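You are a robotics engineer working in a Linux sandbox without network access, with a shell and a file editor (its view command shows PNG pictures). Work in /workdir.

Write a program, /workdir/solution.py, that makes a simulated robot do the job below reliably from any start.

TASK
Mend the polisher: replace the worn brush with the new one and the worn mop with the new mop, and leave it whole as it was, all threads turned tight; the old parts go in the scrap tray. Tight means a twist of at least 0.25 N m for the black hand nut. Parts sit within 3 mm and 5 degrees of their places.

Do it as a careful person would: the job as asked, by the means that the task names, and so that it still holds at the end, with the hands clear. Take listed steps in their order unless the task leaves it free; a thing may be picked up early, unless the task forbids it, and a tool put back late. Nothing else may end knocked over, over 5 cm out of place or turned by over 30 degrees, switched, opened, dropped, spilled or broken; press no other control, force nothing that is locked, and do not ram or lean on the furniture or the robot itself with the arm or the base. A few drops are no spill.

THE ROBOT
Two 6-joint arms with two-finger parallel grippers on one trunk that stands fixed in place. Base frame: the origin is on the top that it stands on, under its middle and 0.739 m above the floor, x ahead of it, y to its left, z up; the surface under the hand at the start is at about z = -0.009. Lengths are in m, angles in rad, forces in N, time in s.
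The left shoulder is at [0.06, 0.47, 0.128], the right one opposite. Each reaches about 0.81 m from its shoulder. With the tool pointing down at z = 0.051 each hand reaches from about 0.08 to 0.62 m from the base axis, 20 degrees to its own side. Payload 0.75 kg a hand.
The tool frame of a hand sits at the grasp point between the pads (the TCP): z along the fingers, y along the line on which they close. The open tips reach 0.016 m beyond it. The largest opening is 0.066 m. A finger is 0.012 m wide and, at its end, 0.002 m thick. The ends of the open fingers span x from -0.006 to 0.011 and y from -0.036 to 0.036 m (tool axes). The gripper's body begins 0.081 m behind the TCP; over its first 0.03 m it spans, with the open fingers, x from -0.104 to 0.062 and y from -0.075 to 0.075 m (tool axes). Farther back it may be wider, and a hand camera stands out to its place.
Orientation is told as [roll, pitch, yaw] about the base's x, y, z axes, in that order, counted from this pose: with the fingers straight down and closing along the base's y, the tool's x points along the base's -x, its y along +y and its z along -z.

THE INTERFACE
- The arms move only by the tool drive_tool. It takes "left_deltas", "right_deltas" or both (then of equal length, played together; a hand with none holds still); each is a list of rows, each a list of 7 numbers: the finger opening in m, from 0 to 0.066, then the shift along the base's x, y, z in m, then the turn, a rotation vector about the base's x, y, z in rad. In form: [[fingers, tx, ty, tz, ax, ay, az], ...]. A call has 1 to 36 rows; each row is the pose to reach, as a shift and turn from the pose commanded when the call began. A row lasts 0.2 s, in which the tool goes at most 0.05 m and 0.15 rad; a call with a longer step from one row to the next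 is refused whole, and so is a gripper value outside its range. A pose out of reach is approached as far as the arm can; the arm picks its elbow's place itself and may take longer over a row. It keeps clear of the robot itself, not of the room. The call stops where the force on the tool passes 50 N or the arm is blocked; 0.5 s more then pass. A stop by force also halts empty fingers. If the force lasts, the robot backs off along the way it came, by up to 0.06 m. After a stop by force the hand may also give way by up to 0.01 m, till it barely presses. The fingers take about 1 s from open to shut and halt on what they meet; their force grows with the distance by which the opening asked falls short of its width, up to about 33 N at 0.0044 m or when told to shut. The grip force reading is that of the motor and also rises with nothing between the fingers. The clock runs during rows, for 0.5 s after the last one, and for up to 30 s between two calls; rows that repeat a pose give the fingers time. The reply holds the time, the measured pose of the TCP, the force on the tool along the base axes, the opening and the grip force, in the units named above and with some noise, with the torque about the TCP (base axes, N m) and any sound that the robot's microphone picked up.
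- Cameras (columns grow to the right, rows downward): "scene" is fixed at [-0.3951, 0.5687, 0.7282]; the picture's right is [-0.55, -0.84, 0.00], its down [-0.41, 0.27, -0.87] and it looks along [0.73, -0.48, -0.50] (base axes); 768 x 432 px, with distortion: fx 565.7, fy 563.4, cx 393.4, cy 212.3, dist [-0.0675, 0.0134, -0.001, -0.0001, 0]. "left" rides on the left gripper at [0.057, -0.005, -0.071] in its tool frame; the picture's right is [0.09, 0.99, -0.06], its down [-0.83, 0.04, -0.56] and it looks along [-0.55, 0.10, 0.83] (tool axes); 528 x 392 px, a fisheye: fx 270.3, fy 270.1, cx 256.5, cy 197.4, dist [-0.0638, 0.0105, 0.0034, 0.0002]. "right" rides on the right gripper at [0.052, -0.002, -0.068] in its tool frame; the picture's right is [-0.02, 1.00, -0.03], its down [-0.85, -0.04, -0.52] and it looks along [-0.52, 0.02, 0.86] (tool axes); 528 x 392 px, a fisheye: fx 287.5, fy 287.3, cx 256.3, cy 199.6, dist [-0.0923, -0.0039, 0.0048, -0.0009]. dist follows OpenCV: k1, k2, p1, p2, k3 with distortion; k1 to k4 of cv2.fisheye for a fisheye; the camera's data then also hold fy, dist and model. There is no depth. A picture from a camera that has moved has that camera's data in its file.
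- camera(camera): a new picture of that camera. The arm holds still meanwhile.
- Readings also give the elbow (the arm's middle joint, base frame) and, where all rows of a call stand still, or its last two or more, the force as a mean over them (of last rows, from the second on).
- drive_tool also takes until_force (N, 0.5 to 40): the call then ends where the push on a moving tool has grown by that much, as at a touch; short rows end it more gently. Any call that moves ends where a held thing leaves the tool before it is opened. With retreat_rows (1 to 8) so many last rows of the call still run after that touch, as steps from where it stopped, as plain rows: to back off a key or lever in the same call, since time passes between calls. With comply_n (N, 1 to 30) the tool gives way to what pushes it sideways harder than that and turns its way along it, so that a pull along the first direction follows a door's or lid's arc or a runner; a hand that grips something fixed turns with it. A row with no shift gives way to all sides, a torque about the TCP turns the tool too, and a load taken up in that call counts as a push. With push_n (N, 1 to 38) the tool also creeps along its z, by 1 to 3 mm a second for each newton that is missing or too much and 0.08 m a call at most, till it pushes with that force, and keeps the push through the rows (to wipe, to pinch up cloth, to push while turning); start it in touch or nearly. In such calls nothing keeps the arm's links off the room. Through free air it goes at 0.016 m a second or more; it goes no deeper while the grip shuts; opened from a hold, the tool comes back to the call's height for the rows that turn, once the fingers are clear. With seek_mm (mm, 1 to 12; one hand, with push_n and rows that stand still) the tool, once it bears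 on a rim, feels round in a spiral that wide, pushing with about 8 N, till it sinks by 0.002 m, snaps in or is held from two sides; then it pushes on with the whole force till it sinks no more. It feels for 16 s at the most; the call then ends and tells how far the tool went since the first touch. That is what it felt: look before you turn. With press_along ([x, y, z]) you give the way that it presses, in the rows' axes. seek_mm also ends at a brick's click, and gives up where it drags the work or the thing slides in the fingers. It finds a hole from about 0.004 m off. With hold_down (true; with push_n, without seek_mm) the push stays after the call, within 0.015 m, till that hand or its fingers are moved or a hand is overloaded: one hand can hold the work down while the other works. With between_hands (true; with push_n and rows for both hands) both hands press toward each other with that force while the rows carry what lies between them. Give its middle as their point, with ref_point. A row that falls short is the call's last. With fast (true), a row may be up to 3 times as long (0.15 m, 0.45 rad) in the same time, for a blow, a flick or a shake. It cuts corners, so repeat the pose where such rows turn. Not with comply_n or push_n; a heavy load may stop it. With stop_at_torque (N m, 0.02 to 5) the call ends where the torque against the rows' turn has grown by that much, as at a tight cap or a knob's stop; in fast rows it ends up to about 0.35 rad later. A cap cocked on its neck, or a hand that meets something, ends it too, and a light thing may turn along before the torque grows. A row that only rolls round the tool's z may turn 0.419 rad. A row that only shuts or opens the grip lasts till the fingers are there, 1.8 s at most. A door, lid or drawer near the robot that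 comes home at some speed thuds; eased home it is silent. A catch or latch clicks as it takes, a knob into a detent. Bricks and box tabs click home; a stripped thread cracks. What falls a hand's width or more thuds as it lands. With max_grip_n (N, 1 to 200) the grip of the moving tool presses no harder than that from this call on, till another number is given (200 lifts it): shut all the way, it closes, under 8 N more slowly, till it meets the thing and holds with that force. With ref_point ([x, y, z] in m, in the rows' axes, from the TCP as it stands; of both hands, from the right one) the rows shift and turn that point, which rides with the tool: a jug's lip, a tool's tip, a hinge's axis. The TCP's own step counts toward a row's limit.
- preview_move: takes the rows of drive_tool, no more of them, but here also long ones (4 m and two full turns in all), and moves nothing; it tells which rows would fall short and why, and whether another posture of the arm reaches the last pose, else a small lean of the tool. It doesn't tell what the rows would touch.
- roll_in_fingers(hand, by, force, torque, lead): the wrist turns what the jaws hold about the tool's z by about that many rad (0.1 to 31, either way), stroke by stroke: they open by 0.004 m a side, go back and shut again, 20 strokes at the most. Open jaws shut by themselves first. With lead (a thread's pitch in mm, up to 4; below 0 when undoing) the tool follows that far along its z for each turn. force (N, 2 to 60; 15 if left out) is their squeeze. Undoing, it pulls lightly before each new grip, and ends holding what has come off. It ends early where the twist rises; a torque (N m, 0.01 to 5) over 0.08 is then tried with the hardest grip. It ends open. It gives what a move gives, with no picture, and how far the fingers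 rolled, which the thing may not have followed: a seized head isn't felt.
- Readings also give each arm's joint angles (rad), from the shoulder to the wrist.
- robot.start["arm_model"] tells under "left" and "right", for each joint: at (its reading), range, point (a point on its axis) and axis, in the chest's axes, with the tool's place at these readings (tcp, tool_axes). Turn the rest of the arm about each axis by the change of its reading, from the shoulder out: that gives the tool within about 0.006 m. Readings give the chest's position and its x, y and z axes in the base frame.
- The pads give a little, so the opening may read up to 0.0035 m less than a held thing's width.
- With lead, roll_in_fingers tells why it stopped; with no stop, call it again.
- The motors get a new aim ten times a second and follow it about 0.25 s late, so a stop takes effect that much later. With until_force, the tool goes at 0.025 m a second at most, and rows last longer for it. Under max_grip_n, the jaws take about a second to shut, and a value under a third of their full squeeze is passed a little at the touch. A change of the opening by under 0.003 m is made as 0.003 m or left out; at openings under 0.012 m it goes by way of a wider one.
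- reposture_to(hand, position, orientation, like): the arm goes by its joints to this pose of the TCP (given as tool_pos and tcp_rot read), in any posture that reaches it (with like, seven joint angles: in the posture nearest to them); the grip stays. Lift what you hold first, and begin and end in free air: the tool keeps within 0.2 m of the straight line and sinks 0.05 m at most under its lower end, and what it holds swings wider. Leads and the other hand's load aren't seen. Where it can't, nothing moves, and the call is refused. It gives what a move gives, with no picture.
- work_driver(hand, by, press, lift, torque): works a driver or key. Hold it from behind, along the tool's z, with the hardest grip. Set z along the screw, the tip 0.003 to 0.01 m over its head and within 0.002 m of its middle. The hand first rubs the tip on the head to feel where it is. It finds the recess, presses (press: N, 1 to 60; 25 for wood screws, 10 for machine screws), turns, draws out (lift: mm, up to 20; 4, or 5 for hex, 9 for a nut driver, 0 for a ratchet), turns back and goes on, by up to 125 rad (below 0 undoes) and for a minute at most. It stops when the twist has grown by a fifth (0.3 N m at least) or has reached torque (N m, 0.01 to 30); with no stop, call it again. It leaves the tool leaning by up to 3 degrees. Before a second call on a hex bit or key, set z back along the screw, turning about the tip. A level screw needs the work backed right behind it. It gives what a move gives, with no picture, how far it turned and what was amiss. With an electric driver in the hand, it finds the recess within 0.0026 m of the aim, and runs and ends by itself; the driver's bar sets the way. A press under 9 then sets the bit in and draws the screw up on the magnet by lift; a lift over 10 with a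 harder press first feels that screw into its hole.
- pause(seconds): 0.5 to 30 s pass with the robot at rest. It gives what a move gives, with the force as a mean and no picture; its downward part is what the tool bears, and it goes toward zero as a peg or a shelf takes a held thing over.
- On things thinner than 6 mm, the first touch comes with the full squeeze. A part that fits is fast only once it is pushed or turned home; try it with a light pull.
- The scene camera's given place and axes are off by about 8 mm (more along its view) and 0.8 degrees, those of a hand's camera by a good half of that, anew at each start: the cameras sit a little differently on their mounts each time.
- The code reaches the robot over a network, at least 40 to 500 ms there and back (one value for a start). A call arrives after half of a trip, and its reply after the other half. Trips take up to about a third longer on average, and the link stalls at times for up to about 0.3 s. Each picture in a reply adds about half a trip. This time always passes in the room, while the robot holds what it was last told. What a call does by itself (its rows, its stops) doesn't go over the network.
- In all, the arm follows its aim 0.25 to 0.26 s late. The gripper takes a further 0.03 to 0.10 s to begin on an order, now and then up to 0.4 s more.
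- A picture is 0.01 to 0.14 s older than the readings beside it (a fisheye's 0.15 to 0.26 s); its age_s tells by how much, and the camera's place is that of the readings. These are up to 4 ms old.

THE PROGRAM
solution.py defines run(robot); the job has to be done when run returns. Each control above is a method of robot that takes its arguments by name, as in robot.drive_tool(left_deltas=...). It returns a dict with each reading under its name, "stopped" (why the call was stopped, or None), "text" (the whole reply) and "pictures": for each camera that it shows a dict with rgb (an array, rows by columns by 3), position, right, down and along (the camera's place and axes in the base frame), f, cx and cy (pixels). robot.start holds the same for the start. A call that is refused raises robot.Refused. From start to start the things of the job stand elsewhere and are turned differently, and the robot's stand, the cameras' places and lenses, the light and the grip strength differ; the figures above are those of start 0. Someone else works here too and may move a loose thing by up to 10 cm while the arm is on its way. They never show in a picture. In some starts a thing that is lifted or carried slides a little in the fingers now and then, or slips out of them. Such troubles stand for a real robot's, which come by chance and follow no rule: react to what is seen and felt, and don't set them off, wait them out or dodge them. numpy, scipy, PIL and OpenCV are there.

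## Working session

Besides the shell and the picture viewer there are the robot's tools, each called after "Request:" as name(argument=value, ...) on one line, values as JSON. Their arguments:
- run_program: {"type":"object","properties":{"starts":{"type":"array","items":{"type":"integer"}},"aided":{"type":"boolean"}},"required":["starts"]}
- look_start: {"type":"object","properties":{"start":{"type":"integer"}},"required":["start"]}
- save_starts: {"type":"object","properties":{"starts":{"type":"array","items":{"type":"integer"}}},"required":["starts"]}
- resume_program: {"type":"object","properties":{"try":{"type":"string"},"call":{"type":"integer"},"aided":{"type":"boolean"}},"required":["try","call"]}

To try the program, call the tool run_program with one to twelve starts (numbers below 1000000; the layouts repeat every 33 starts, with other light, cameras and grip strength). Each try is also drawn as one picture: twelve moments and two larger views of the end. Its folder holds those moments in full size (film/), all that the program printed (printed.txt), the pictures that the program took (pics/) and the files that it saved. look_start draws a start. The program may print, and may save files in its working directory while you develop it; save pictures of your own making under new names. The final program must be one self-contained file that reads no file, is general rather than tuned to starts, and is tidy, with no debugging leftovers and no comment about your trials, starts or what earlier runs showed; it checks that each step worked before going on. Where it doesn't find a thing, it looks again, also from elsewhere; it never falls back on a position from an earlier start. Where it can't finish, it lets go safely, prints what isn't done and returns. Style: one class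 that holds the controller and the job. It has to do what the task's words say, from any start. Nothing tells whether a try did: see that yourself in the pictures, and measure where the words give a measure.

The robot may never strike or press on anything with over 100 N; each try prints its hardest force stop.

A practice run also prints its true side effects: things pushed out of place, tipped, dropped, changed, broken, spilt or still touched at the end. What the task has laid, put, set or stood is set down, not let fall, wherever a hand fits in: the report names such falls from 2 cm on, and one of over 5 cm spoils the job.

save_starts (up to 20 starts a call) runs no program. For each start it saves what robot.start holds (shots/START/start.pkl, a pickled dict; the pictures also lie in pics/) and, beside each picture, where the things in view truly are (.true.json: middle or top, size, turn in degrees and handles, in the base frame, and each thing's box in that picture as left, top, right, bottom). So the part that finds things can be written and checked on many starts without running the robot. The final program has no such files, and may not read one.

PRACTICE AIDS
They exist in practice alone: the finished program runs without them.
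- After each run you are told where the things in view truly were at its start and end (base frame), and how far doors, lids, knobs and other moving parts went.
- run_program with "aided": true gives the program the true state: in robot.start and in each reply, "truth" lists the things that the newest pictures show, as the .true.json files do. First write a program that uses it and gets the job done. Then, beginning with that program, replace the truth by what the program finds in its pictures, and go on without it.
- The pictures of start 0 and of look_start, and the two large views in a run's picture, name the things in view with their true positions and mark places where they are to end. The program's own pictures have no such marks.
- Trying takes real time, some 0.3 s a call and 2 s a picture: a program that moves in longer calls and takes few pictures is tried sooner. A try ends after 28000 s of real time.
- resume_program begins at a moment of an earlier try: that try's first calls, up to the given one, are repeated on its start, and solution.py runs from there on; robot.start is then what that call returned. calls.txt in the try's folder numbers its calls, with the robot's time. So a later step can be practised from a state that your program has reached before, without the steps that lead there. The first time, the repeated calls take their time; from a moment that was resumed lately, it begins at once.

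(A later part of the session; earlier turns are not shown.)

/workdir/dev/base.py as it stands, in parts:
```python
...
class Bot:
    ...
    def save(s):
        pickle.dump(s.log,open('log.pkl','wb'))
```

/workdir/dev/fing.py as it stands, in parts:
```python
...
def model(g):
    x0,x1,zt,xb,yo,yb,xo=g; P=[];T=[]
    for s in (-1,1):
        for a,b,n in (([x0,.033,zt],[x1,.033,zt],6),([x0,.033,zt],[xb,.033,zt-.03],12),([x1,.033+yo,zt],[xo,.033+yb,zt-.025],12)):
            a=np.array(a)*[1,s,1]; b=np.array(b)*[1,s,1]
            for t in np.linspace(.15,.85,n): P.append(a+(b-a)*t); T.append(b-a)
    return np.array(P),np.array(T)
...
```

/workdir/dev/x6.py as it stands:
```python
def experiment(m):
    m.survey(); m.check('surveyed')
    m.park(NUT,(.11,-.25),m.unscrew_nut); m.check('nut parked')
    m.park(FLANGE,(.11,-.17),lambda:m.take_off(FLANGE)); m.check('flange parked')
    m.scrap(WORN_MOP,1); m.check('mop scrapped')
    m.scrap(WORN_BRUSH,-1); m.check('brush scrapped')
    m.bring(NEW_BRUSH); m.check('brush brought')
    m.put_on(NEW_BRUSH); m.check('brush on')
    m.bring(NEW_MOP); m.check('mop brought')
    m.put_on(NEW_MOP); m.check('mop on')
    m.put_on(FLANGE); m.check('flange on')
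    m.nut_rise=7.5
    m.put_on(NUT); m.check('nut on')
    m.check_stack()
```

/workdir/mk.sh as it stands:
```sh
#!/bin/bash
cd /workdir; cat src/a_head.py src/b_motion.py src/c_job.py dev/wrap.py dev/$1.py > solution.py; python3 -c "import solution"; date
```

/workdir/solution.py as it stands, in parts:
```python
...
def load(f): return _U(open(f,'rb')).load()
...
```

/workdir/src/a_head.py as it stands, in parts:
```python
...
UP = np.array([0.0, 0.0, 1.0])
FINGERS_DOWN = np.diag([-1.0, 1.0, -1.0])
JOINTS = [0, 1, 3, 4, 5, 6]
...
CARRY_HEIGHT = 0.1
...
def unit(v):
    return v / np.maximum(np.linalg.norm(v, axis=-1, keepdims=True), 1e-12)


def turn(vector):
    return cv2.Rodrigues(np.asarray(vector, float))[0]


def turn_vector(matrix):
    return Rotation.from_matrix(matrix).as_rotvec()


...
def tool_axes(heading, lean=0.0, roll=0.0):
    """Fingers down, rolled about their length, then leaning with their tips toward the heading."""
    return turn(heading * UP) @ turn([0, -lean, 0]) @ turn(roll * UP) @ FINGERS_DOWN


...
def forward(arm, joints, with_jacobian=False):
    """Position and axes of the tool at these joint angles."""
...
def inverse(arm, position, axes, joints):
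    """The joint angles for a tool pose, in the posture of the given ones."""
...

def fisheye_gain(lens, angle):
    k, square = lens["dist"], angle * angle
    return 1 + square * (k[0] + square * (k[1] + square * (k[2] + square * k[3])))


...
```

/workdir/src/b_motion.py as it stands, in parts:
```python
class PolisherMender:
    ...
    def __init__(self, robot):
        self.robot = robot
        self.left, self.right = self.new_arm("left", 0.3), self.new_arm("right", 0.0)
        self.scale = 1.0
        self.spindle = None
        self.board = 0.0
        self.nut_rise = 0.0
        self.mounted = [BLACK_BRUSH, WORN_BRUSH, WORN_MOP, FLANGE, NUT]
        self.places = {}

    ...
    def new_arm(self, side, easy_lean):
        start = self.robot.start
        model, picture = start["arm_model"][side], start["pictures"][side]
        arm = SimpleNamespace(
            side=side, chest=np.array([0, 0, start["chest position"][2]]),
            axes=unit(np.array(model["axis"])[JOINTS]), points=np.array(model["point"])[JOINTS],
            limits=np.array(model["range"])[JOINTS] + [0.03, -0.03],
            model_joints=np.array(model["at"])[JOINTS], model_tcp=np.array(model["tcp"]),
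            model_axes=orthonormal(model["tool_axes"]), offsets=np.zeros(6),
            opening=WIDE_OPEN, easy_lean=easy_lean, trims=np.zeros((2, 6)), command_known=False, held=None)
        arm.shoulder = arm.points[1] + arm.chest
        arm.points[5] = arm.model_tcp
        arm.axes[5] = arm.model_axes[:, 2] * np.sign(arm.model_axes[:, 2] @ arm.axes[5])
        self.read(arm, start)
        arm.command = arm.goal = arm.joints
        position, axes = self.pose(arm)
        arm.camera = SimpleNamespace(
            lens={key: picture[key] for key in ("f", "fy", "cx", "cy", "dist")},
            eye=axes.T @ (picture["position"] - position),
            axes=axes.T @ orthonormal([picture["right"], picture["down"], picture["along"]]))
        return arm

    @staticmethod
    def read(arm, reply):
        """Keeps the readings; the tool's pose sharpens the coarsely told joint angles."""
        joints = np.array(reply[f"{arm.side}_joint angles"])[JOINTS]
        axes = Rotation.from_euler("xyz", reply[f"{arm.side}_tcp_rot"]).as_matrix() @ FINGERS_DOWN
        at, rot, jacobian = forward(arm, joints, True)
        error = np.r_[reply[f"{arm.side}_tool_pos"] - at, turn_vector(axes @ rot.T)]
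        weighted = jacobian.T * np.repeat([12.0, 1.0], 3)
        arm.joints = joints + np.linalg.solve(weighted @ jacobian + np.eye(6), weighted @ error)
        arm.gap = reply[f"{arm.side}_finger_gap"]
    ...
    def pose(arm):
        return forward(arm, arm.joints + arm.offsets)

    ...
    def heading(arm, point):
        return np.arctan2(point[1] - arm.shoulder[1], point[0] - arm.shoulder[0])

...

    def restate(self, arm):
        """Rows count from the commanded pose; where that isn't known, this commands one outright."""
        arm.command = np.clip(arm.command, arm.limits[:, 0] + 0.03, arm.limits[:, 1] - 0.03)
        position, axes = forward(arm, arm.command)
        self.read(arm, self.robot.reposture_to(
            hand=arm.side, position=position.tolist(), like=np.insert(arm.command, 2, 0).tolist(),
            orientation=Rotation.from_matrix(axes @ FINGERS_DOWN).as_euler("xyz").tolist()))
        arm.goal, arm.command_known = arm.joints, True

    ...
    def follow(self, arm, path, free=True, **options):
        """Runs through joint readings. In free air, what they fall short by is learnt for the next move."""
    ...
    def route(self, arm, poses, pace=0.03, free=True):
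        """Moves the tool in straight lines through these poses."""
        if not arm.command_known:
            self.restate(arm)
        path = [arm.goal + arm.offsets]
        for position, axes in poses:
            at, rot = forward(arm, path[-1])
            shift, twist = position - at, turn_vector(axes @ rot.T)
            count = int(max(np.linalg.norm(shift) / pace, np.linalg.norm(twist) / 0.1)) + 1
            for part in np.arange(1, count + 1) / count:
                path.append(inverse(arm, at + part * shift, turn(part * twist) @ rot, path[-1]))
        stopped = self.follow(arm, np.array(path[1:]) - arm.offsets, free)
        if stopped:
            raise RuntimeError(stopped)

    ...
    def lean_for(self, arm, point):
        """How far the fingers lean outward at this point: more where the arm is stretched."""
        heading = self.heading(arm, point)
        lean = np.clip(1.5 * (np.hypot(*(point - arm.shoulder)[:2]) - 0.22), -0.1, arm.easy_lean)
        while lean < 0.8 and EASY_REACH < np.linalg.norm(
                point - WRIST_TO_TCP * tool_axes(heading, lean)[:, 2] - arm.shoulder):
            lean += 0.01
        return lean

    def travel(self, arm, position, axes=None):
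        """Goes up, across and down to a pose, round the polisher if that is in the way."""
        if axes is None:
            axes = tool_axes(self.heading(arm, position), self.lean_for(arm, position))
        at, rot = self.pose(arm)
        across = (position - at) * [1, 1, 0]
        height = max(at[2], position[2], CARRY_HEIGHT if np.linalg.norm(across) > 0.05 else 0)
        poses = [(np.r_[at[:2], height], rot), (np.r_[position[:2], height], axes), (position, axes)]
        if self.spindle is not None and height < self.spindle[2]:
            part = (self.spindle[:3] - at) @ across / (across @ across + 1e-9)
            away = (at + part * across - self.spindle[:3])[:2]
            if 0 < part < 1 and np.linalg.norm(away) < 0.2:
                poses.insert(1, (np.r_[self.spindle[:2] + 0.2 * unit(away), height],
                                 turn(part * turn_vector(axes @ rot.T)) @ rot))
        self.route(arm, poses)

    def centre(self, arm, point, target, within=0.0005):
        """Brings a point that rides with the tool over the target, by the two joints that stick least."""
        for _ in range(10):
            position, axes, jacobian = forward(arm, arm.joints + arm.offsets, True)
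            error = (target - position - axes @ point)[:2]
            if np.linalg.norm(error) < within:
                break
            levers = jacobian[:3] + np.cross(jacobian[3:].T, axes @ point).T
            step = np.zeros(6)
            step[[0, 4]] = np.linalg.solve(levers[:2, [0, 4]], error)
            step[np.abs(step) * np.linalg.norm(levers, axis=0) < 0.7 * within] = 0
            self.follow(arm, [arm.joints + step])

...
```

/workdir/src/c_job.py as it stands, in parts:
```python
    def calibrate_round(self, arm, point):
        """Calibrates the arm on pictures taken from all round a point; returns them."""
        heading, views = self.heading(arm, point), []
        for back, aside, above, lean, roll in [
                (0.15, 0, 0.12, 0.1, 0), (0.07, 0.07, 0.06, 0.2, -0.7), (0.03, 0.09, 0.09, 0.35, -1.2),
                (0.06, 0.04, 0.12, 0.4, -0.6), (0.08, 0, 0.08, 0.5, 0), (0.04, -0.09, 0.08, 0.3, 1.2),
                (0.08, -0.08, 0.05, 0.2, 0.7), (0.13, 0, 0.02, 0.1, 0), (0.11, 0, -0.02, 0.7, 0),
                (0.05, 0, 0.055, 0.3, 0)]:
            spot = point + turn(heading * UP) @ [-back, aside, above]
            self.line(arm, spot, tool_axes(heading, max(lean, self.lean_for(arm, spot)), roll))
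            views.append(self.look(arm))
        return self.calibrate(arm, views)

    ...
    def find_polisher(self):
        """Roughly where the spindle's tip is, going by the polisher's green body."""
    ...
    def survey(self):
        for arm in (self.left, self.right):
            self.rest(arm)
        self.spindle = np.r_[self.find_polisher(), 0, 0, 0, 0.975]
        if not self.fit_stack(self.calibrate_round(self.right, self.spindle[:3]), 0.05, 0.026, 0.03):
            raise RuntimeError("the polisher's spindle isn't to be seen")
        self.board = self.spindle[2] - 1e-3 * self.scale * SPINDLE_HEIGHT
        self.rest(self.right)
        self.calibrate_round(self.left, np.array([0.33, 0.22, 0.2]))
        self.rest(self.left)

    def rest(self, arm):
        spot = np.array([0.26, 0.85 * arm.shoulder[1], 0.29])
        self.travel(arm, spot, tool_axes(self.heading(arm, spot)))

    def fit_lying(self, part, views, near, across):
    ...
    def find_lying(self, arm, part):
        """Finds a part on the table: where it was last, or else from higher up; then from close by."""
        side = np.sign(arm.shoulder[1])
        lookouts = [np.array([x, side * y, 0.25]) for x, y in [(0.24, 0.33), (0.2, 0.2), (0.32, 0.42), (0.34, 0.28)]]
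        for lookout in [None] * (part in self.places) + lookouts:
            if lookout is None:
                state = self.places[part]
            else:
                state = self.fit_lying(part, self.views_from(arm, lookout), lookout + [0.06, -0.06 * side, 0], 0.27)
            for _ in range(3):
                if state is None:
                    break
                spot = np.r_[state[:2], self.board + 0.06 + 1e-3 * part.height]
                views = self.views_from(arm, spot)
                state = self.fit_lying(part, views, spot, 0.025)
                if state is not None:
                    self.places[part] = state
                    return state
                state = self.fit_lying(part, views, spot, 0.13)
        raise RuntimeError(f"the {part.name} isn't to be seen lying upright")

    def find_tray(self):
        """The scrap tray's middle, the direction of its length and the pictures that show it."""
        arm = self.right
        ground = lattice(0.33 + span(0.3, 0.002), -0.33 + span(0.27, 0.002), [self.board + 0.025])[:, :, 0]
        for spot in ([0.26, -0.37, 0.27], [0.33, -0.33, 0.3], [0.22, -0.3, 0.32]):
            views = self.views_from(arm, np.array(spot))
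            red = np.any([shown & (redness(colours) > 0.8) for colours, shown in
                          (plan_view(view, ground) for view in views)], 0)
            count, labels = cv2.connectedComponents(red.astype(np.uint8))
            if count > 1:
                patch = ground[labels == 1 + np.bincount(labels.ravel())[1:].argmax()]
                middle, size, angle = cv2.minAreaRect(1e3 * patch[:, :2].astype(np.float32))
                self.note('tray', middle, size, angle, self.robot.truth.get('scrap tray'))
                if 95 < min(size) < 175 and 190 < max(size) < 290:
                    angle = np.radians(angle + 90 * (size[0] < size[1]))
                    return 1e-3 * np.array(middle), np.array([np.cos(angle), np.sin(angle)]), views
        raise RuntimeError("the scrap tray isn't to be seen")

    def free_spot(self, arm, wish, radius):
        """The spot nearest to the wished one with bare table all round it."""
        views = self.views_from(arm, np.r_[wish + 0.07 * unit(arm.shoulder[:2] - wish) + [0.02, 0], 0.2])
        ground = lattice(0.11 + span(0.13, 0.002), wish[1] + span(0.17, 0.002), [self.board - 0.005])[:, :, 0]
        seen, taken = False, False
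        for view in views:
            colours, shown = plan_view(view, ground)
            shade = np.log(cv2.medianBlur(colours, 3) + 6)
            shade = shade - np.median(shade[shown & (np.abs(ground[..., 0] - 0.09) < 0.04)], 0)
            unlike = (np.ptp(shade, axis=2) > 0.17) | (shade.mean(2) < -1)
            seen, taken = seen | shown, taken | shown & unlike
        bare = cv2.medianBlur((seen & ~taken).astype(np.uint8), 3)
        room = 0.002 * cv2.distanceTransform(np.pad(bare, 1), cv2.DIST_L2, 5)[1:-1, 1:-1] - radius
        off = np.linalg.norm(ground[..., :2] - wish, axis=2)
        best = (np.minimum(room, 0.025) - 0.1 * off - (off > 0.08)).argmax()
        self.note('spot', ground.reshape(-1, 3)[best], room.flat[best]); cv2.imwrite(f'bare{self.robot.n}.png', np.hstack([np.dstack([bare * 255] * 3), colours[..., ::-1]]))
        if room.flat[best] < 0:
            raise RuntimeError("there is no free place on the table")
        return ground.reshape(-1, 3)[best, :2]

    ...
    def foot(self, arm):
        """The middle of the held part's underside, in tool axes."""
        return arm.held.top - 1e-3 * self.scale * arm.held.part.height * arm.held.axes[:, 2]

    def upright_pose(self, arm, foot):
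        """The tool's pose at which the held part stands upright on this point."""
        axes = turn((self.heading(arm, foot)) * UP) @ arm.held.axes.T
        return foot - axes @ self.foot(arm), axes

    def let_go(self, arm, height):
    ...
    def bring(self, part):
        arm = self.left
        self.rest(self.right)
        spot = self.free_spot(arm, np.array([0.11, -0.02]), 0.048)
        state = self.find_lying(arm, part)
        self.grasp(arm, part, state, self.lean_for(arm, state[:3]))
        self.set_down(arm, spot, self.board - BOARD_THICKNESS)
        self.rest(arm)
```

Request:
run_program(starts=[6,17], aided=true)

```text
start 6: the program ran to its end; ended at 5 s after 3 calls; force stops 0; side effects: none; picture: runs/013_start6/film.png
truly, at the start (base frame, m): black disc brush middle [0.317, -0.058, 0.096], turned -91.0 degrees; new brush middle [0.27, 0.15, 0.016], turned 8.0 degrees; new mop middle [0.285, 0.412, 0.006], turned -17.0 degrees; steel flange middle [0.317, -0.058, 0.18], turned -91.0 degrees; black hand nut middle [0.317, -0.058, 0.195], turned 66.0 degrees; worn brush middle [0.317, -0.058, 0.129], turned -91.0 degrees; worn mop middle [0.317, -0.058, 0.16], turned -91.0 degrees; scrap top [0.316, -0.313, 0.004], turned 89.0 degrees; shoe polisher middle [0.317, -0.058, 0.1], turned -91.0 degrees; polisher work board middle [0.304, -0.038, -0.004], turned -90.0 degrees; scrap tray middle [0.316, -0.313, 0.015], turned 89.0 degrees; polisher leaflet middle [0.566, 0.221, 0.124], turned -91.0 degrees
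truly, at the end (base frame, m): black disc brush middle [0.317, -0.058, 0.096], turned -91.0 degrees; new brush middle [0.27, 0.15, 0.016], turned 8.0 degrees; new mop middle [0.285, 0.412, 0.006], turned -17.0 degrees; steel flange middle [0.317, -0.058, 0.18], turned -91.0 degrees; black hand nut middle [0.317, -0.058, 0.195], turned 66.0 degrees; worn brush middle [0.317, -0.058, 0.129], turned -91.0 degrees; worn mop middle [0.317, -0.058, 0.16], turned -91.0 degrees; scrap top [0.316, -0.313, 0.004], turned 89.0 degrees; shoe polisher middle [0.317, -0.058, 0.1], turned -91.0 degrees; polisher work board middle [0.304, -0.038, -0.004], turned -90.0 degrees; scrap tray middle [0.316, -0.313, 0.015], turned 89.0 degrees; polisher leaflet middle [0.566, 0.221, 0.124], turned -91.0 degrees
Traceback (most recent call last):
  File "solution.py", line 507, in travel
    self.route(arm, poses)
    ~~~~~~~~~~^^^^^^^^^^^^
  File "solution.py", line 464, in route
    path.append(inverse(arm, at + part * shift, turn(part * twist) @ rot, path[-1]))
                ~~~~~~~^^^^^^^^^^^^^^^^^^^^^^^^^^^^^^^^^^^^^^^^^^^^^^^^^^^^^^^^^^^^
  File "solution.py", line 141, in inverse
    raise RuntimeError(f"the {arm.side} hand can't reach {np.round(position, 3)}")
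RuntimeError: the right hand can't reach [ 0.264 -0.116  0.355]

start 17: the program ran to its end; ended at 1 s after 1 calls; force stops 0; side effects: none; picture: runs/013_start17/film.png
truly, at the start (base frame, m): black disc brush middle [0.339, 0.018, 0.107], turned -66.0 degrees; new brush middle [0.288, 0.148, 0.024], turned 78.0 degrees; new mop middle [0.201, 0.33, 0.022], turned -18.0 degrees; steel flange middle [0.339, 0.018, 0.196], turned -66.0 degrees; black hand nut middle [0.339, 0.018, 0.212], turned -66.0 degrees; worn brush middle [0.339, 0.018, 0.142], turned -66.0 degrees; worn mop middle [0.339, 0.018, 0.175], turned -66.0 degrees; scrap top [0.351, -0.31, 0.01], turned 95.0 degrees; scrap tray middle [0.351, -0.31, 0.02], turned 95.0 degrees; shoe polisher middle [0.339, 0.018, 0.112], turned -66.0 degrees; polisher work board middle [0.324, -0.002, 0.002], turned -85.0 degrees
truly, at the end (base frame, m): black disc brush middle [0.339, 0.018, 0.107], turned -66.0 degrees; new brush middle [0.288, 0.148, 0.024], turned 78.0 degrees; new mop middle [0.201, 0.33, 0.022], turned -18.0 degrees; steel flange middle [0.339, 0.018, 0.196], turned -66.0 degrees; black hand nut middle [0.339, 0.018, 0.212], turned -66.0 degrees; worn brush middle [0.339, 0.018, 0.142], turned -66.0 degrees; worn mop middle [0.339, 0.018, 0.175], turned -66.0 degrees; scrap top [0.351, -0.31, 0.01], turned 95.0 degrees; shoe polisher middle [0.339, 0.018, 0.112], turned -66.0 degrees; scrap tray middle [0.351, -0.31, 0.02], turned 95.0 degrees; polisher work board middle [0.324, -0.002, 0.002], turned -85.0 degrees; polisher leaflet middle [0.552, 0.314, 0.13], turned -85.0 degrees
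Traceback (most recent call last):
  File "solution.py", line 507, in travel
    self.route(arm, poses)
    ~~~~~~~~~~^^^^^^^^^^^^
  File "solution.py", line 464, in route
    path.append(inverse(arm, at + part * shift, turn(part * twist) @ rot, path[-1]))
                ~~~~~~~^^^^^^^^^^^^^^^^^^^^^^^^^^^^^^^^^^^^^^^^^^^^^^^^^^^^^^^^^^^^
  File "solution.py", line 141, in inverse
    raise RuntimeError(f"the {arm.side} hand can't reach {np.round(position, 3)}")
RuntimeError: the left hand can't reach [0.253 0.141 0.373]
```

```bash
cd /workdir; for s in 6 17; do cat runs/013_start$s/notes.txt | cut -c1-190 | head -70; done
```

```text
Traceback (most recent call last):
  File "solution.py", line 1003, in run
    try: experiment(m)
         ~~~~~~~~~~^^^
  File "solution.py", line 1009, in experiment
    m.survey(); m.check('surveyed')
    ~~~~~~~~^^
  File "solution.py", line 667, in survey
    self.rest(arm)
    ~~~~~~~~~^^^^^
  File "solution.py", line 678, in rest
    self.travel(arm, spot, tool_axes(self.heading(arm, spot)))
    ~~~~~~~~~~~^^^^^^^^^^^^^^^^^^^^^^^^^^^^^^^^^^^^^^^^^^^^^^^
  File "solution.py", line 507, in travel
    self.route(arm, poses)
    ~~~~~~~~~~^^^^^^^^^^^^
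  File "solution.py", line 464, in route
    path.append(inverse(arm, at + part * shift, turn(part * twist) @ rot, path[-1]))
                ~~~~~~~^^^^^^^^^^^^^^^^^^^^^^^^^^^^^^^^^^^^^^^^^^^^^^^^^^^^^^^^^^^^
  File "solution.py", line 141, in inverse
    raise RuntimeError(f"the {arm.side} hand can't reach {np.round(position, 3)}")
RuntimeError: the right hand can't reach [ 0.264 -0.116  0.355]
Traceback (most recent call last):
  File "solution.py", line 1003, in run
    try: experiment(m)
         ~~~~~~~~~~^^^
  File "solution.py", line 1009, in experiment
    m.survey(); m.check('surveyed')
    ~~~~~~~~^^
  File "solution.py", line 667, in survey
    self.rest(arm)
    ~~~~~~~~~^^^^^
  File "solution.py", line 678, in rest
    self.travel(arm, spot, tool_axes(self.heading(arm, spot)))
    ~~~~~~~~~~~^^^^^^^^^^^^^^^^^^^^^^^^^^^^^^^^^^^^^^^^^^^^^^^
  File "solution.py", line 507, in travel
    self.route(arm, poses)
    ~~~~~~~~~~^^^^^^^^^^^^
  File "solution.py", line 464, in route
    path.append(inverse(arm, at + part * shift, turn(part * twist) @ rot, path[-1]))
                ~~~~~~~^^^^^^^^^^^^^^^^^^^^^^^^^^^^^^^^^^^^^^^^^^^^^^^^^^^^^^^^^^^^
  File "solution.py", line 141, in inverse
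    raise RuntimeError(f"the {arm.side} hand can't reach {np.round(position, 3)}")
RuntimeError: the left hand can't reach [0.253 0.141 0.373]
```

```bash
cd /workdir && python3 - <<'EOF'
s=open('src/b_motion.py').read()
a=s.index('    def restate'); b=s.index('    @staticmethod\n    def lead')
s=s[:a]+'''    def command_pose(self, arm, position, axes):
        """Rows count from the commanded pose; where that isn't known, this commands one outright."""
        arm.command = inverse(arm, position, axes, arm.joints)
        self.read(arm, self.robot.reposture_to(
            hand=arm.side, position=position.tolist(), like=np.insert(arm.command, 2, 0).tolist(),
            orientation=Rotation.from_matrix(axes @ FINGERS_DOWN).as_euler("xyz").tolist()))
        arm.goal, arm.command_known = arm.joints, True

'''+s[b:]
s=s.replace("self.restate(arm)","self.command_pose(arm, *forward(arm, arm.joints))")
s=s.replace('''np.array(model["range"])[JOINTS] + [0.03, -0.03]''','''np.array(model["range"])[JOINTS]''')
open('src/b_motion.py','w').write(s)
s=open('src/c_job.py').read()
s=s.replace('''            self.rest(arm)
        self.spindle =''','''            self.command_pose(arm, *self.rest_pose(arm))
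        self.spindle =''')
s=s.replace('''    def rest(self, arm):
        spot = np.array([0.26, 0.85 * arm.shoulder[1], 0.29])
        self.travel(arm, spot, tool_axes(self.heading(arm, spot)))
''','''    def rest_pose(self, arm):
        spot = np.array([0.26, 0.85 * arm.shoulder[1], 0.3])
        return spot, tool_axes(self.heading(arm, spot))

    def rest(self, arm):
        self.travel(arm, *self.rest_pose(arm))
''')
open('src/c_job.py','w').write(s)
s=open('src/b_motion.py').read()
a=s.index('        at, rot = self.pose(arm)\n        across'); b=s.index('    def centre')
s=s[:a]+'''        at, rot = self.pose(arm)
        across = (position - at) * [1, 1, 0]
        if np.linalg.norm(across) < 0.04:
            height = max(at[2], position[2])
        else:
            height = max([CARRY_HEIGHT] + [end[2] for end in (at, position) if self.near_polisher(end, 0.1)])
        first, last = np.maximum(at, [-1, -1, height]), np.maximum(position, [-1, -1, height])
        poses = [(first, rot), (last, axes), (position, axes)]
        part = (self.spindle[:3] - at) @ across / (across @ across + 1e-9)
        passing = first + part * (last - first)
        if 0 < part < 1 and self.near_polisher(passing, 0.2) and height < self.spindle[2]:
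            passing[:2] = self.spindle[:2] + 0.2 * unit(passing[:2] - self.spindle[:2])
            poses.insert(1, (passing, turn(part * turn_vector(axes @ rot.T)) @ rot))
        self.route(arm, poses)

    def near_polisher(self, point, within):
        return np.linalg.norm(point[:2] - self.spindle[:2]) < within

'''+s[b:]
s=s.replace("self.spindle = None","self.spindle = np.array([0.0, 0, 0, 0, 0, 0, 0.975])")
open('src/b_motion.py','w').write(s)
s=open('src/c_job.py').read()
s=s.replace("self.spindle = np.r_[self.find_polisher(), 0, 0, 0, 0.975]","self.spindle[:3] = self.find_polisher()")
open('src/c_job.py','w').write(s)
EOF
./mk.sh x6
```

```text
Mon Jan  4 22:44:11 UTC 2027
```

Request:
run_program(starts=[6,17], aided=true)

```text
start 6: the program ran to its end; ended at 65 s after 47 calls; force stops 0; side effects: none; picture: runs/014_start6/film.png
truly, at the start (base frame, m): black disc brush middle [0.317, -0.058, 0.096], turned -91.0 degrees; new brush middle [0.27, 0.15, 0.016], turned 8.0 degrees; new mop middle [0.285, 0.412, 0.006], turned -17.0 degrees; steel flange middle [0.317, -0.058, 0.18], turned -91.0 degrees; black hand nut middle [0.317, -0.058, 0.195], turned 66.0 degrees; worn brush middle [0.317, -0.058, 0.129], turned -91.0 degrees; worn mop middle [0.317, -0.058, 0.16], turned -91.0 degrees; scrap top [0.316, -0.313, 0.004], turned 89.0 degrees; shoe polisher middle [0.317, -0.058, 0.1], turned -91.0 degrees; polisher work board middle [0.304, -0.038, -0.004], turned -90.0 degrees; scrap tray middle [0.316, -0.313, 0.015], turned 89.0 degrees; polisher leaflet middle [0.566, 0.221, 0.124], turned -91.0 degrees
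truly, at the end (base frame, m): black disc brush middle [0.317, -0.058, 0.096], turned -91.0 degrees; new brush middle [0.27, 0.15, 0.016], turned 8.0 degrees; new mop middle [0.285, 0.412, 0.006], turned -17.0 degrees; steel flange middle [0.317, -0.058, 0.18], turned -91.0 degrees; black hand nut middle [0.317, -0.058, 0.195], turned 66.0 degrees; worn brush middle [0.317, -0.058, 0.129], turned -91.0 degrees; worn mop middle [0.317, -0.058, 0.16], turned -91.0 degrees; scrap top [0.316, -0.313, 0.004], turned 89.0 degrees; scrap tray middle [0.316, -0.313, 0.015], turned 89.0 degrees; shoe polisher middle [0.317, -0.058, 0.1], turned -91.0 degrees; polisher leaflet middle [0.566, 0.221, 0.124], turned -91.0 degrees; polisher work board middle [0.304, -0.038, -0.004], turned -90.0 degrees
Traceback (most recent call last):
  File "solution.py", line 606, in views_from
    self.travel(arm, spot)
    ~~~~~~~~~~~^^^^^^^^^^^
  File "solution.py", line 509, in travel
    self.route(arm, poses)
    ~~~~~~~~~~^^^^^^^^^^^^
  File "solution.py", line 466, in route
    raise RuntimeError(stopped)
RuntimeError: stopped in row 9 (right hand): the arm was blocked (upper arm on something outside); the commanded pose is now the measured one

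start 17: the program ran to its end; ended at 78 s after 47 calls; force stops 0; side effects: none; picture: runs/014_start17/film.png
truly, at the start (base frame, m): black disc brush middle [0.339, 0.018, 0.107], turned -66.0 degrees; new brush middle [0.288, 0.148, 0.024], turned 78.0 degrees; new mop middle [0.201, 0.33, 0.022], turned -18.0 degrees; steel flange middle [0.339, 0.018, 0.196], turned -66.0 degrees; black hand nut middle [0.339, 0.018, 0.212], turned -66.0 degrees; worn brush middle [0.339, 0.018, 0.142], turned -66.0 degrees; worn mop middle [0.339, 0.018, 0.175], turned -66.0 degrees; scrap top [0.351, -0.31, 0.01], turned 95.0 degrees; scrap tray middle [0.351, -0.31, 0.02], turned 95.0 degrees; shoe polisher middle [0.339, 0.018, 0.112], turned -66.0 degrees; polisher work board middle [0.324, -0.002, 0.002], turned -85.0 degrees
truly, at the end (base frame, m): black disc brush middle [0.339, 0.018, 0.107], turned -66.0 degrees; new brush middle [0.288, 0.148, 0.024], turned 78.0 degrees; new mop middle [0.201, 0.33, 0.022], turned -18.0 degrees; steel flange middle [0.339, 0.018, 0.196], turned -66.0 degrees; black hand nut middle [0.339, 0.018, 0.212], turned -66.0 degrees; worn brush middle [0.339, 0.018, 0.142], turned -66.0 degrees; worn mop middle [0.339, 0.018, 0.175], turned -66.0 degrees; scrap top [0.351, -0.31, 0.01], turned 95.0 degrees; scrap tray middle [0.351, -0.31, 0.02], turned 95.0 degrees; polisher leaflet middle [0.552, 0.314, 0.13], turned -85.0 degrees
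Traceback (most recent call last):
  File "solution.py", line 606, in views_from
    self.travel(arm, spot)
    ~~~~~~~~~~~^^^^^^^^^^^
  File "solution.py", line 509, in travel
    self.route(arm, poses)
    ~~~~~~~~~~^^^^^^^^^^^^
  File "solution.py", line 466, in route
    raise RuntimeError(stopped)
RuntimeError: stopped in row 8 (right hand): the arm was blocked (upper arm on something outside); the commanded pose is now the measured one
```

```bash
cd /workdir; for s in 6 17; do cat runs/014_start$s/notes.txt | grep -v '^  ' | cut -c1-190 | head -70; done
```

```text
24 29.8 stack [ 0.3182 -0.0519  0.201  -0.     -0.     -0.      0.976 ] [0.555]
24 29.8 nut -0.46487377089735943 0.6365854314405148 [0.663]
46 62.5 CHECKPOINT surveyed 22:45:16
47 64.7 STOP stopped in row 9 (right hand): the arm was blocked (upper arm on something outside); the commanded pose is now the measured one ['drive', 'follow', 'follow', 'route', 'travel', 
Traceback (most recent call last):
RuntimeError: stopped in row 9 (right hand): the arm was blocked (upper arm on something outside); the commanded pose is now the measured one
24 35.8 stack [ 0.3414  0.0168  0.2207  0.      0.     -0.      1.0272] [0.5581]
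24 35.8 nut -0.9273864411997185 0.42451870638321065 [0.6515]
46 75.7 CHECKPOINT surveyed 22:45:23
47 78.1 STOP stopped in row 8 (right hand): the arm was blocked (upper arm on something outside); the commanded pose is now the measured one ['drive', 'follow', 'follow', 'route', 'travel', 
Traceback (most recent call last):
RuntimeError: stopped in row 8 (right hand): the arm was blocked (upper arm on something outside); the commanded pose is now the measured one
```

```bash
cd /workdir && python3 - <<'EOF'
import sys; sys.path.insert(0,'.')
from solution import *
for s in (6,17):
    L=load(f'runs/014_start{s}/log.pkl')
    r=L['log'][-1][3]; print(r['text'][r['text'].find('right_tool'):])
    print([ (l[0],l[3]['right_elbow'][:2]) for l in L['log'] if 'right_elbow' in l[3] and l[3]['right_elbow'][1]<-.47][:4])
    print([ (l[0],l[3]['left_elbow'][:2]) for l in L['log'] if 'left_elbow' in l[3] and l[3]['left_elbow'][1]>.5][-4:])
EOF
```

```text
right_tool_pos: [0.1718, -0.3601, 0.236]
right_tcp_rot: [-0.044, 0.091, 0.833]
right_wrist_force: [-2.4, -1.4, -6.1]
right_ft_torque: [0.24, -0.13, -0.01]
right_finger_gap: 0.066
right_grip_force: 0.1
right_joint angles: [0.833, -0.613, 0.0, 2.093, -0.044, 1.752, -0.01]
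right_elbow: [-0.023, -0.5621, 0.4081]
right joints allow a turn about the tool's z of: [2.967, -2.967]
the right upper arm leant on something, up to 44 N
chest position: [-0.0001, -0.0001, 0.128]
chest axes: [[1.0, 0.0, 0.0], [0.0, 1.0, 0.0], [0.0, 0.0, 1.0]]
hardest press of base, trunk or arm so far: 43 N
stops so far: 1
stopped in row 9 (right hand): the arm was blocked (upper arm on something outside); the commanded pose is now the measured one
[(2, [-0.011, -0.4951]), (3, [0.0521, -0.482]), (21, [0.031, -0.511]), (25, [-0.0131, -0.496])]
[(34, [-0.018, 0.542]), (38, [0.041, 0.5031]), (40, [-0.0009, 0.5258]), (42, [-0.0612, 0.5841])]
right_tool_pos: [0.1761, -0.3552, 0.239]
right_tcp_rot: [-0.002, 0.061, 0.82]
right_wrist_force: [-1.0, -1.0, -5.3]
right_ft_torque: [0.1, -0.19, -0.01]
right_finger_gap: 0.0661
right_grip_force: 0.0
right_joint angles: [0.784, -0.609, 0.0, 2.079, -0.005, 1.733, -0.038]
right_elbow: [-0.027, -0.5571, 0.4079]
right joints allow a turn about the tool's z of: [2.967, -2.967]
the right upper arm leant on something, up to 41 N
chest position: [-0.0001, -0.0001, 0.128]
chest axes: [[1.0, 0.0, 0.0], [0.0, 1.0, 0.0], [0.0, 0.0, 1.0]]
hardest press of base, trunk or arm so far: 40 N
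stops so far: 1
stopped in row 8 (right hand): the arm was blocked (upper arm on something outside); the commanded pose is now the measured one
[(2, [-0.0099, -0.4951]), (3, [0.0531, -0.4808]), (25, [-0.0119, -0.4949]), (26, [-0.0119, -0.4949])]
[(34, [-0.0171, 0.5411]), (38, [0.0409, 0.504]), (40, [0.0, 0.5251]), (42, [-0.063, 0.584])]
```

View /workdir/runs/014_start6/film.png

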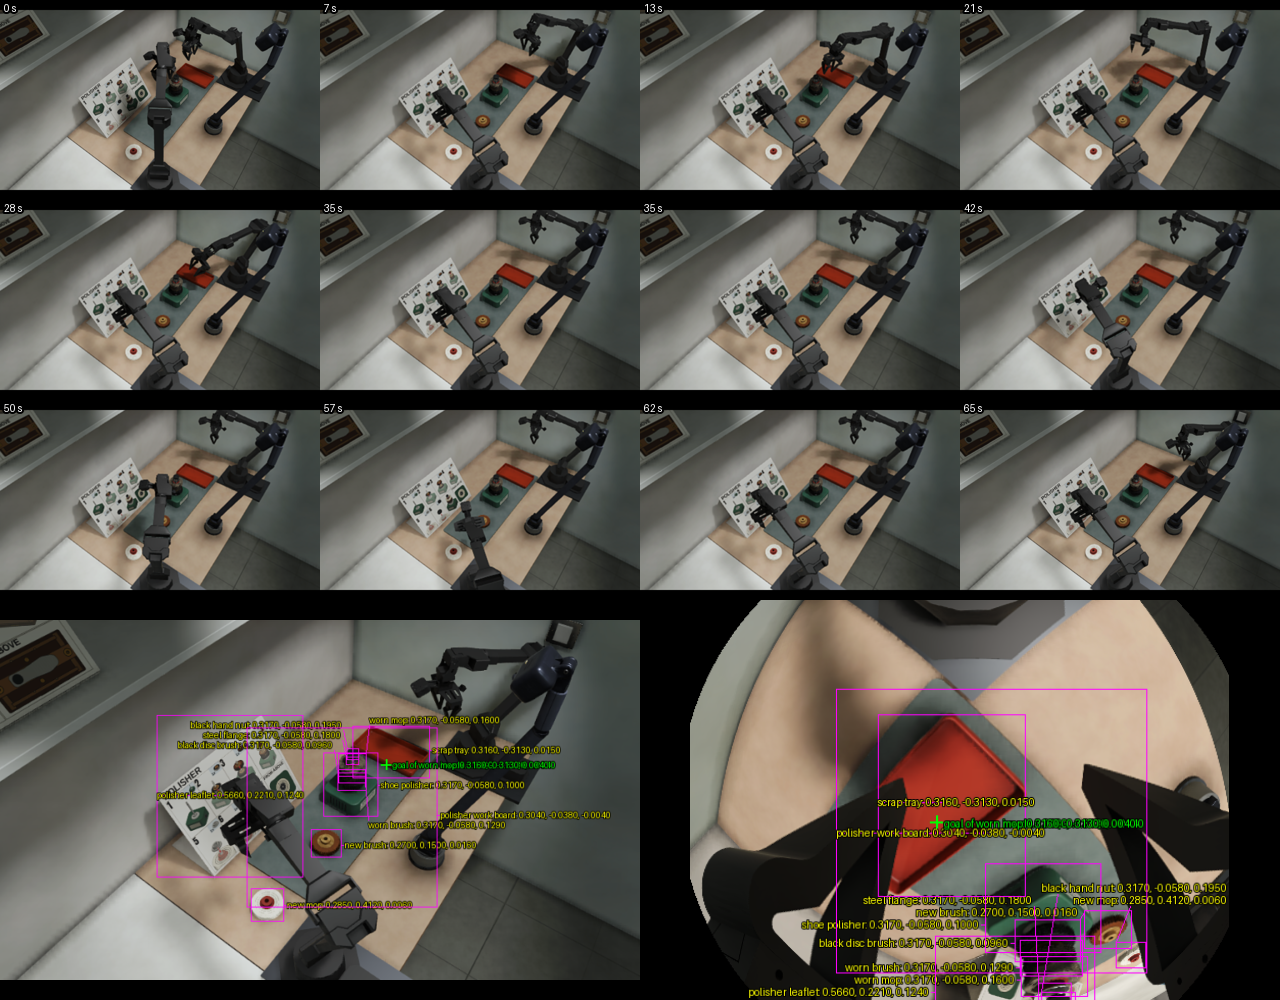

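```bash
cd /workdir && python3 - <<'EOF'
from PIL import Image,ImageDraw
W=Image.new('RGB',(6*300,6*169))
for s in range(33):
    im=Image.open(f'shots/{s}/pics/000_scene.png').resize((300,169),Image.LANCZOS); ImageDraw.Draw(im).text((3,3),str(s),fill='yellow'); W.paste(im,((s%6)*300,(s//6)*169))
W.save('m1.png')
EOF
```

```text
(no output)
```

View /workdir/m1.png

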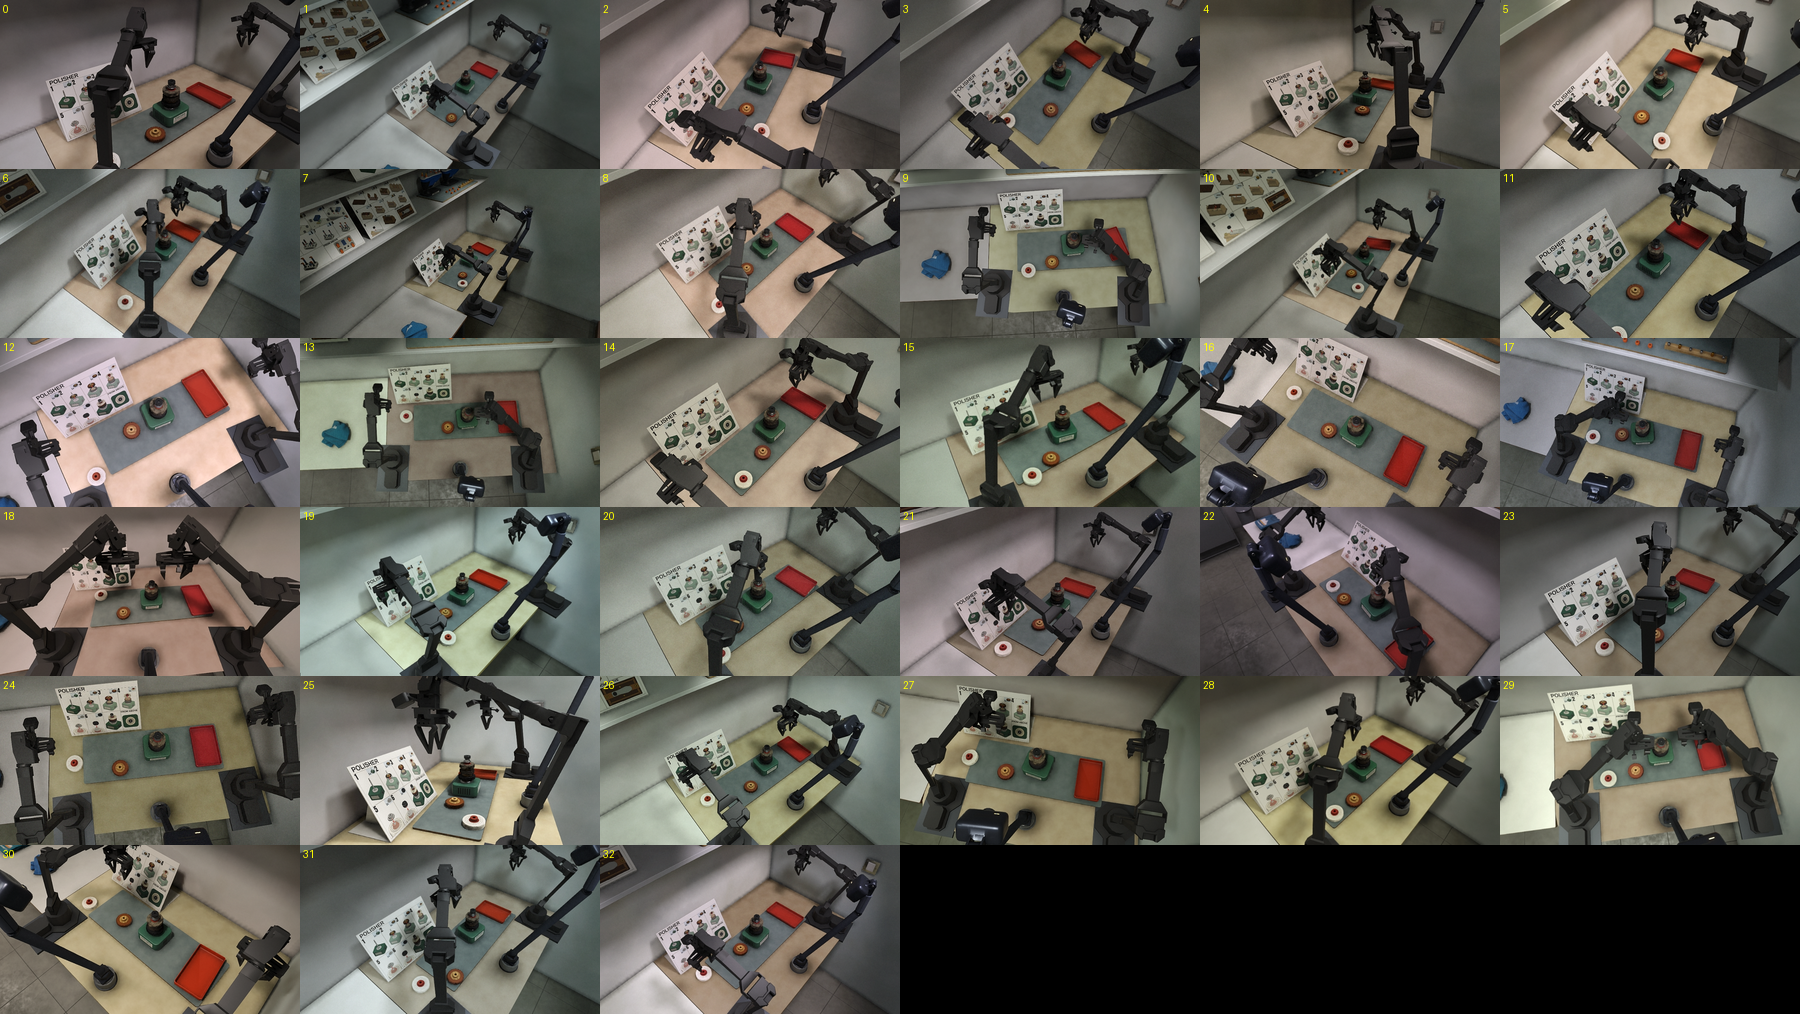

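```bash
cd /workdir && python3 - <<'EOF'
s=open('src/a_head.py').read()
s=s.replace('def fisheye_gain','''def elbow_clear(arm, joints):
    """Whether the elbow keeps off the wall that stands close beside the robot's right shoulder."""
    swing = (joints - arm.model_joints)[:2, None] * arm.axes[:2]
    elbow = arm.shoulder + turn(swing[0]) @ turn(swing[1]) @ (arm.points[2] - arm.points[1])
    return elbow[1] > -abs(arm.shoulder[1]) - 0.045


def fisheye_gain''')
open('src/a_head.py','w').write(s)
s=open('src/b_motion.py').read()
s=s.replace('''        stopped = self.follow(arm, np.array(path[1:]) - arm.offsets, free)
''','''        if not all(elbow_clear(arm, joints) for joints in path[1:]):
            raise RuntimeError("the elbow would come too near the wall")
        stopped = self.follow(arm, np.array(path[1:]) - arm.offsets, free)
''')
s=s.replace("np.clip(1.5 * (np.hypot(*(point - arm.shoulder)[:2]) - 0.22), -0.1, arm.easy_lean)","np.clip(2.5 * (np.hypot(*(point - arm.shoulder)[:2]) - 0.26), -0.25, arm.easy_lean)")
open('src/b_motion.py','w').write(s)
s=open('src/c_job.py').read()
s=s.replace("(0.11, 0, -0.02, 0.7, 0)","(0.09, 0, -0.01, 0.55, 0)")
s=s.replace("[0.26, 0.85 * arm.shoulder[1], 0.3]","[0.28, 0.78 * arm.shoulder[1], 0.3]")
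s=s.replace("([0.26, -0.37, 0.27], [0.33, -0.33, 0.3], [0.22, -0.3, 0.32])","([0.29, -0.34, 0.27], [0.35, -0.32, 0.3], [0.25, -0.28, 0.32])")
s=s.replace("np.r_[wish + 0.07 * unit(arm.shoulder[:2] - wish) + [0.02, 0], 0.2]","np.r_[wish + [0.03, 0], 0.18]")
s=s.replace("[(0.24, 0.33), (0.2, 0.2), (0.32, 0.42), (0.34, 0.28)]","[(0.27, 0.31), (0.18, 0.17), (0.33, 0.38), (0.35, 0.24)]")
s=s.replace('''        axes = turn((self.heading(arm, foot)) * UP) @ arm.held.axes.T
        return foot - axes @ self.foot(arm), axes
''','''        for swing in np.arange(0, 2, 0.25):
            axes = turn((self.heading(arm, foot) + swing) * UP) @ arm.held.axes.T
            position = foot - axes @ self.foot(arm)
            above = np.maximum(position, [-1, -1, CARRY_HEIGHT + 0.01]) - 0.012 * unit(foot - arm.shoulder)
            if elbow_clear(arm, inverse(arm, above, axes, arm.joints)):
                break
        return position, axes
''')
s=s.replace("np.array([0.11, -0.02])","np.array([0.11, 0.02])")
open('src/c_job.py','w').write(s)
EOF
sed -i 's/(.11,-.25)/(.115,-.17)/; s/FLANGE,(.11,-.17)/FLANGE,(.095,-.105)/' dev/x6.py; ./mk.sh x6
```

```text
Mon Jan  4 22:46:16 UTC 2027
```

Request:
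run_program(starts=[6,17], aided=true)

```text
start 6: the program ran to its end; ended at 82 s after 63 calls; force stops 0; side effects: none; picture: runs/015_start6/film.png
truly, at the start (base frame, m): black disc brush middle [0.317, -0.058, 0.096], turned -91.0 degrees; new brush middle [0.27, 0.15, 0.016], turned 8.0 degrees; new mop middle [0.285, 0.412, 0.006], turned -17.0 degrees; steel flange middle [0.317, -0.058, 0.18], turned -91.0 degrees; black hand nut middle [0.317, -0.058, 0.195], turned 66.0 degrees; worn brush middle [0.317, -0.058, 0.129], turned -91.0 degrees; worn mop middle [0.317, -0.058, 0.16], turned -91.0 degrees; scrap top [0.316, -0.313, 0.004], turned 89.0 degrees; shoe polisher middle [0.317, -0.058, 0.1], turned -91.0 degrees; polisher work board middle [0.304, -0.038, -0.004], turned -90.0 degrees; scrap tray middle [0.316, -0.313, 0.015], turned 89.0 degrees; polisher leaflet middle [0.566, 0.221, 0.124], turned -91.0 degrees
truly, at the end (base frame, m): black disc brush middle [0.317, -0.058, 0.096], turned -91.0 degrees; new brush middle [0.27, 0.15, 0.016], turned 8.0 degrees; new mop middle [0.285, 0.412, 0.006], turned -17.0 degrees; steel flange middle [0.317, -0.058, 0.18], turned -91.0 degrees; black hand nut middle [0.317, -0.058, 0.195], turned 66.0 degrees; worn brush middle [0.317, -0.058, 0.129], turned -91.0 degrees; worn mop middle [0.317, -0.058, 0.16], turned -91.0 degrees; scrap top [0.316, -0.313, 0.004], turned 89.0 degrees; shoe polisher middle [0.317, -0.058, 0.1], turned -91.0 degrees; polisher work board middle [0.304, -0.038, -0.004], turned -90.0 degrees; scrap tray middle [0.316, -0.313, 0.015], turned 89.0 degrees; polisher leaflet middle [0.566, 0.221, 0.124], turned -91.0 degrees
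[ WARN:0@54.358] global loadsave.cpp:1063 imwrite_ Unsupported depth image for selected encoder is fallbacked to CV_8U.
Traceback (most recent call last):
  File "solution.py", line 939, in unscrew_nut
    self.face_nut()
    ~~~~~~~~~~~~~^^
  File "solution.py", line 917, in face_nut
    if not self.fit_stack([self.look(arm)], 0.006, 0):
           ~~~~~~~~~~~~~~^^^^^^^^^^^^^^^^^^^^^^^^^^^^
  File "solution.py", line 651, in fit_stack
    state = best_shift(shape, self.spindle, views[::len(views) // 2], across, upward, 0.002)
                                            ~~~~~^^^^^^^^^^^^^^^^^^^
ValueError: slice step cannot be zero

start 17: the program ran to its end; ended at 99 s after 63 calls; force stops 0; side effects: none; picture: runs/015_start17/film.png
truly, at the start (base frame, m): black disc brush middle [0.339, 0.018, 0.107], turned -66.0 degrees; new brush middle [0.288, 0.148, 0.024], turned 78.0 degrees; new mop middle [0.201, 0.33, 0.022], turned -18.0 degrees; steel flange middle [0.339, 0.018, 0.196], turned -66.0 degrees; black hand nut middle [0.339, 0.018, 0.212], turned -66.0 degrees; worn brush middle [0.339, 0.018, 0.142], turned -66.0 degrees; worn mop middle [0.339, 0.018, 0.175], turned -66.0 degrees; scrap top [0.351, -0.31, 0.01], turned 95.0 degrees; scrap tray middle [0.351, -0.31, 0.02], turned 95.0 degrees; shoe polisher middle [0.339, 0.018, 0.112], turned -66.0 degrees; polisher work board middle [0.324, -0.002, 0.002], turned -85.0 degrees
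truly, at the end (base frame, m): black disc brush middle [0.339, 0.018, 0.107], turned -66.0 degrees; new brush middle [0.288, 0.148, 0.024], turned 78.0 degrees; new mop middle [0.201, 0.33, 0.022], turned -18.0 degrees; steel flange middle [0.339, 0.018, 0.196], turned -66.0 degrees; black hand nut middle [0.339, 0.018, 0.212], turned -66.0 degrees; worn brush middle [0.339, 0.018, 0.142], turned -66.0 degrees; worn mop middle [0.339, 0.018, 0.175], turned -66.0 degrees; scrap top [0.351, -0.31, 0.01], turned 95.0 degrees; shoe polisher middle [0.339, 0.018, 0.112], turned -66.0 degrees; polisher work board middle [0.324, -0.002, 0.002], turned -85.0 degrees; polisher leaflet middle [0.552, 0.314, 0.13], turned -85.0 degrees; scrap tray middle [0.351, -0.31, 0.02], turned 95.0 degrees
[ WARN:0@61.348] global loadsave.cpp:1063 imwrite_ Unsupported depth image for selected encoder is fallbacked to CV_8U.
Traceback (most recent call last):
  File "solution.py", line 939, in unscrew_nut
    self.face_nut()
    ~~~~~~~~~~~~~^^
  File "solution.py", line 917, in face_nut
    if not self.fit_stack([self.look(arm)], 0.006, 0):
           ~~~~~~~~~~~~~~^^^^^^^^^^^^^^^^^^^^^^^^^^^^
  File "solution.py", line 651, in fit_stack
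    state = best_shift(shape, self.spindle, views[::len(views) // 2], across, upward, 0.002)
                                            ~~~~~^^^^^^^^^^^^^^^^^^^
ValueError: slice step cannot be zero
```

```bash
cd /workdir; for s in 6 17; do cat runs/015_start$s/notes.txt | grep -v '^  ' | cut -c1-190 | head -70; done
```

```text
24 29.0 stack [ 0.3169 -0.0525  0.2004  0.      0.     -0.      0.9735] [0.5545]
24 29.0 nut -0.5255906577943777 0.6248059526939013 [0.6444]
46 61.2 CHECKPOINT surveyed 22:47:16
52 68.8 spot [ 0.114  -0.17   -0.0057] 0.033
58 76.2 stack [ 0.3171 -0.0522  0.2004 -0.      0.      0.6248  0.9735] [0.7123]
58 76.2 nut 0.16550193625482376 0.6480246679381181 [0.6945]
Traceback (most recent call last):
ValueError: slice step cannot be zero
24 34.9 stack [ 0.3417  0.0163  0.2194 -0.     -0.     -0.      1.0207] [0.5504]
24 34.9 nut -0.6496423854527604 0.4105748604340984 [0.6827]
46 74.2 CHECKPOINT surveyed 22:47:22
52 83.1 spot [ 0.114  -0.17    0.0036] 0.060544193
58 92.6 stack [ 0.3415  0.0166  0.2203 -0.     -0.      0.4106  1.0207] [0.63]
58 92.6 nut -1.0229584387088866 0.4427247475100078 [0.6648]
Traceback (most recent call last):
ValueError: slice step cannot be zero
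```

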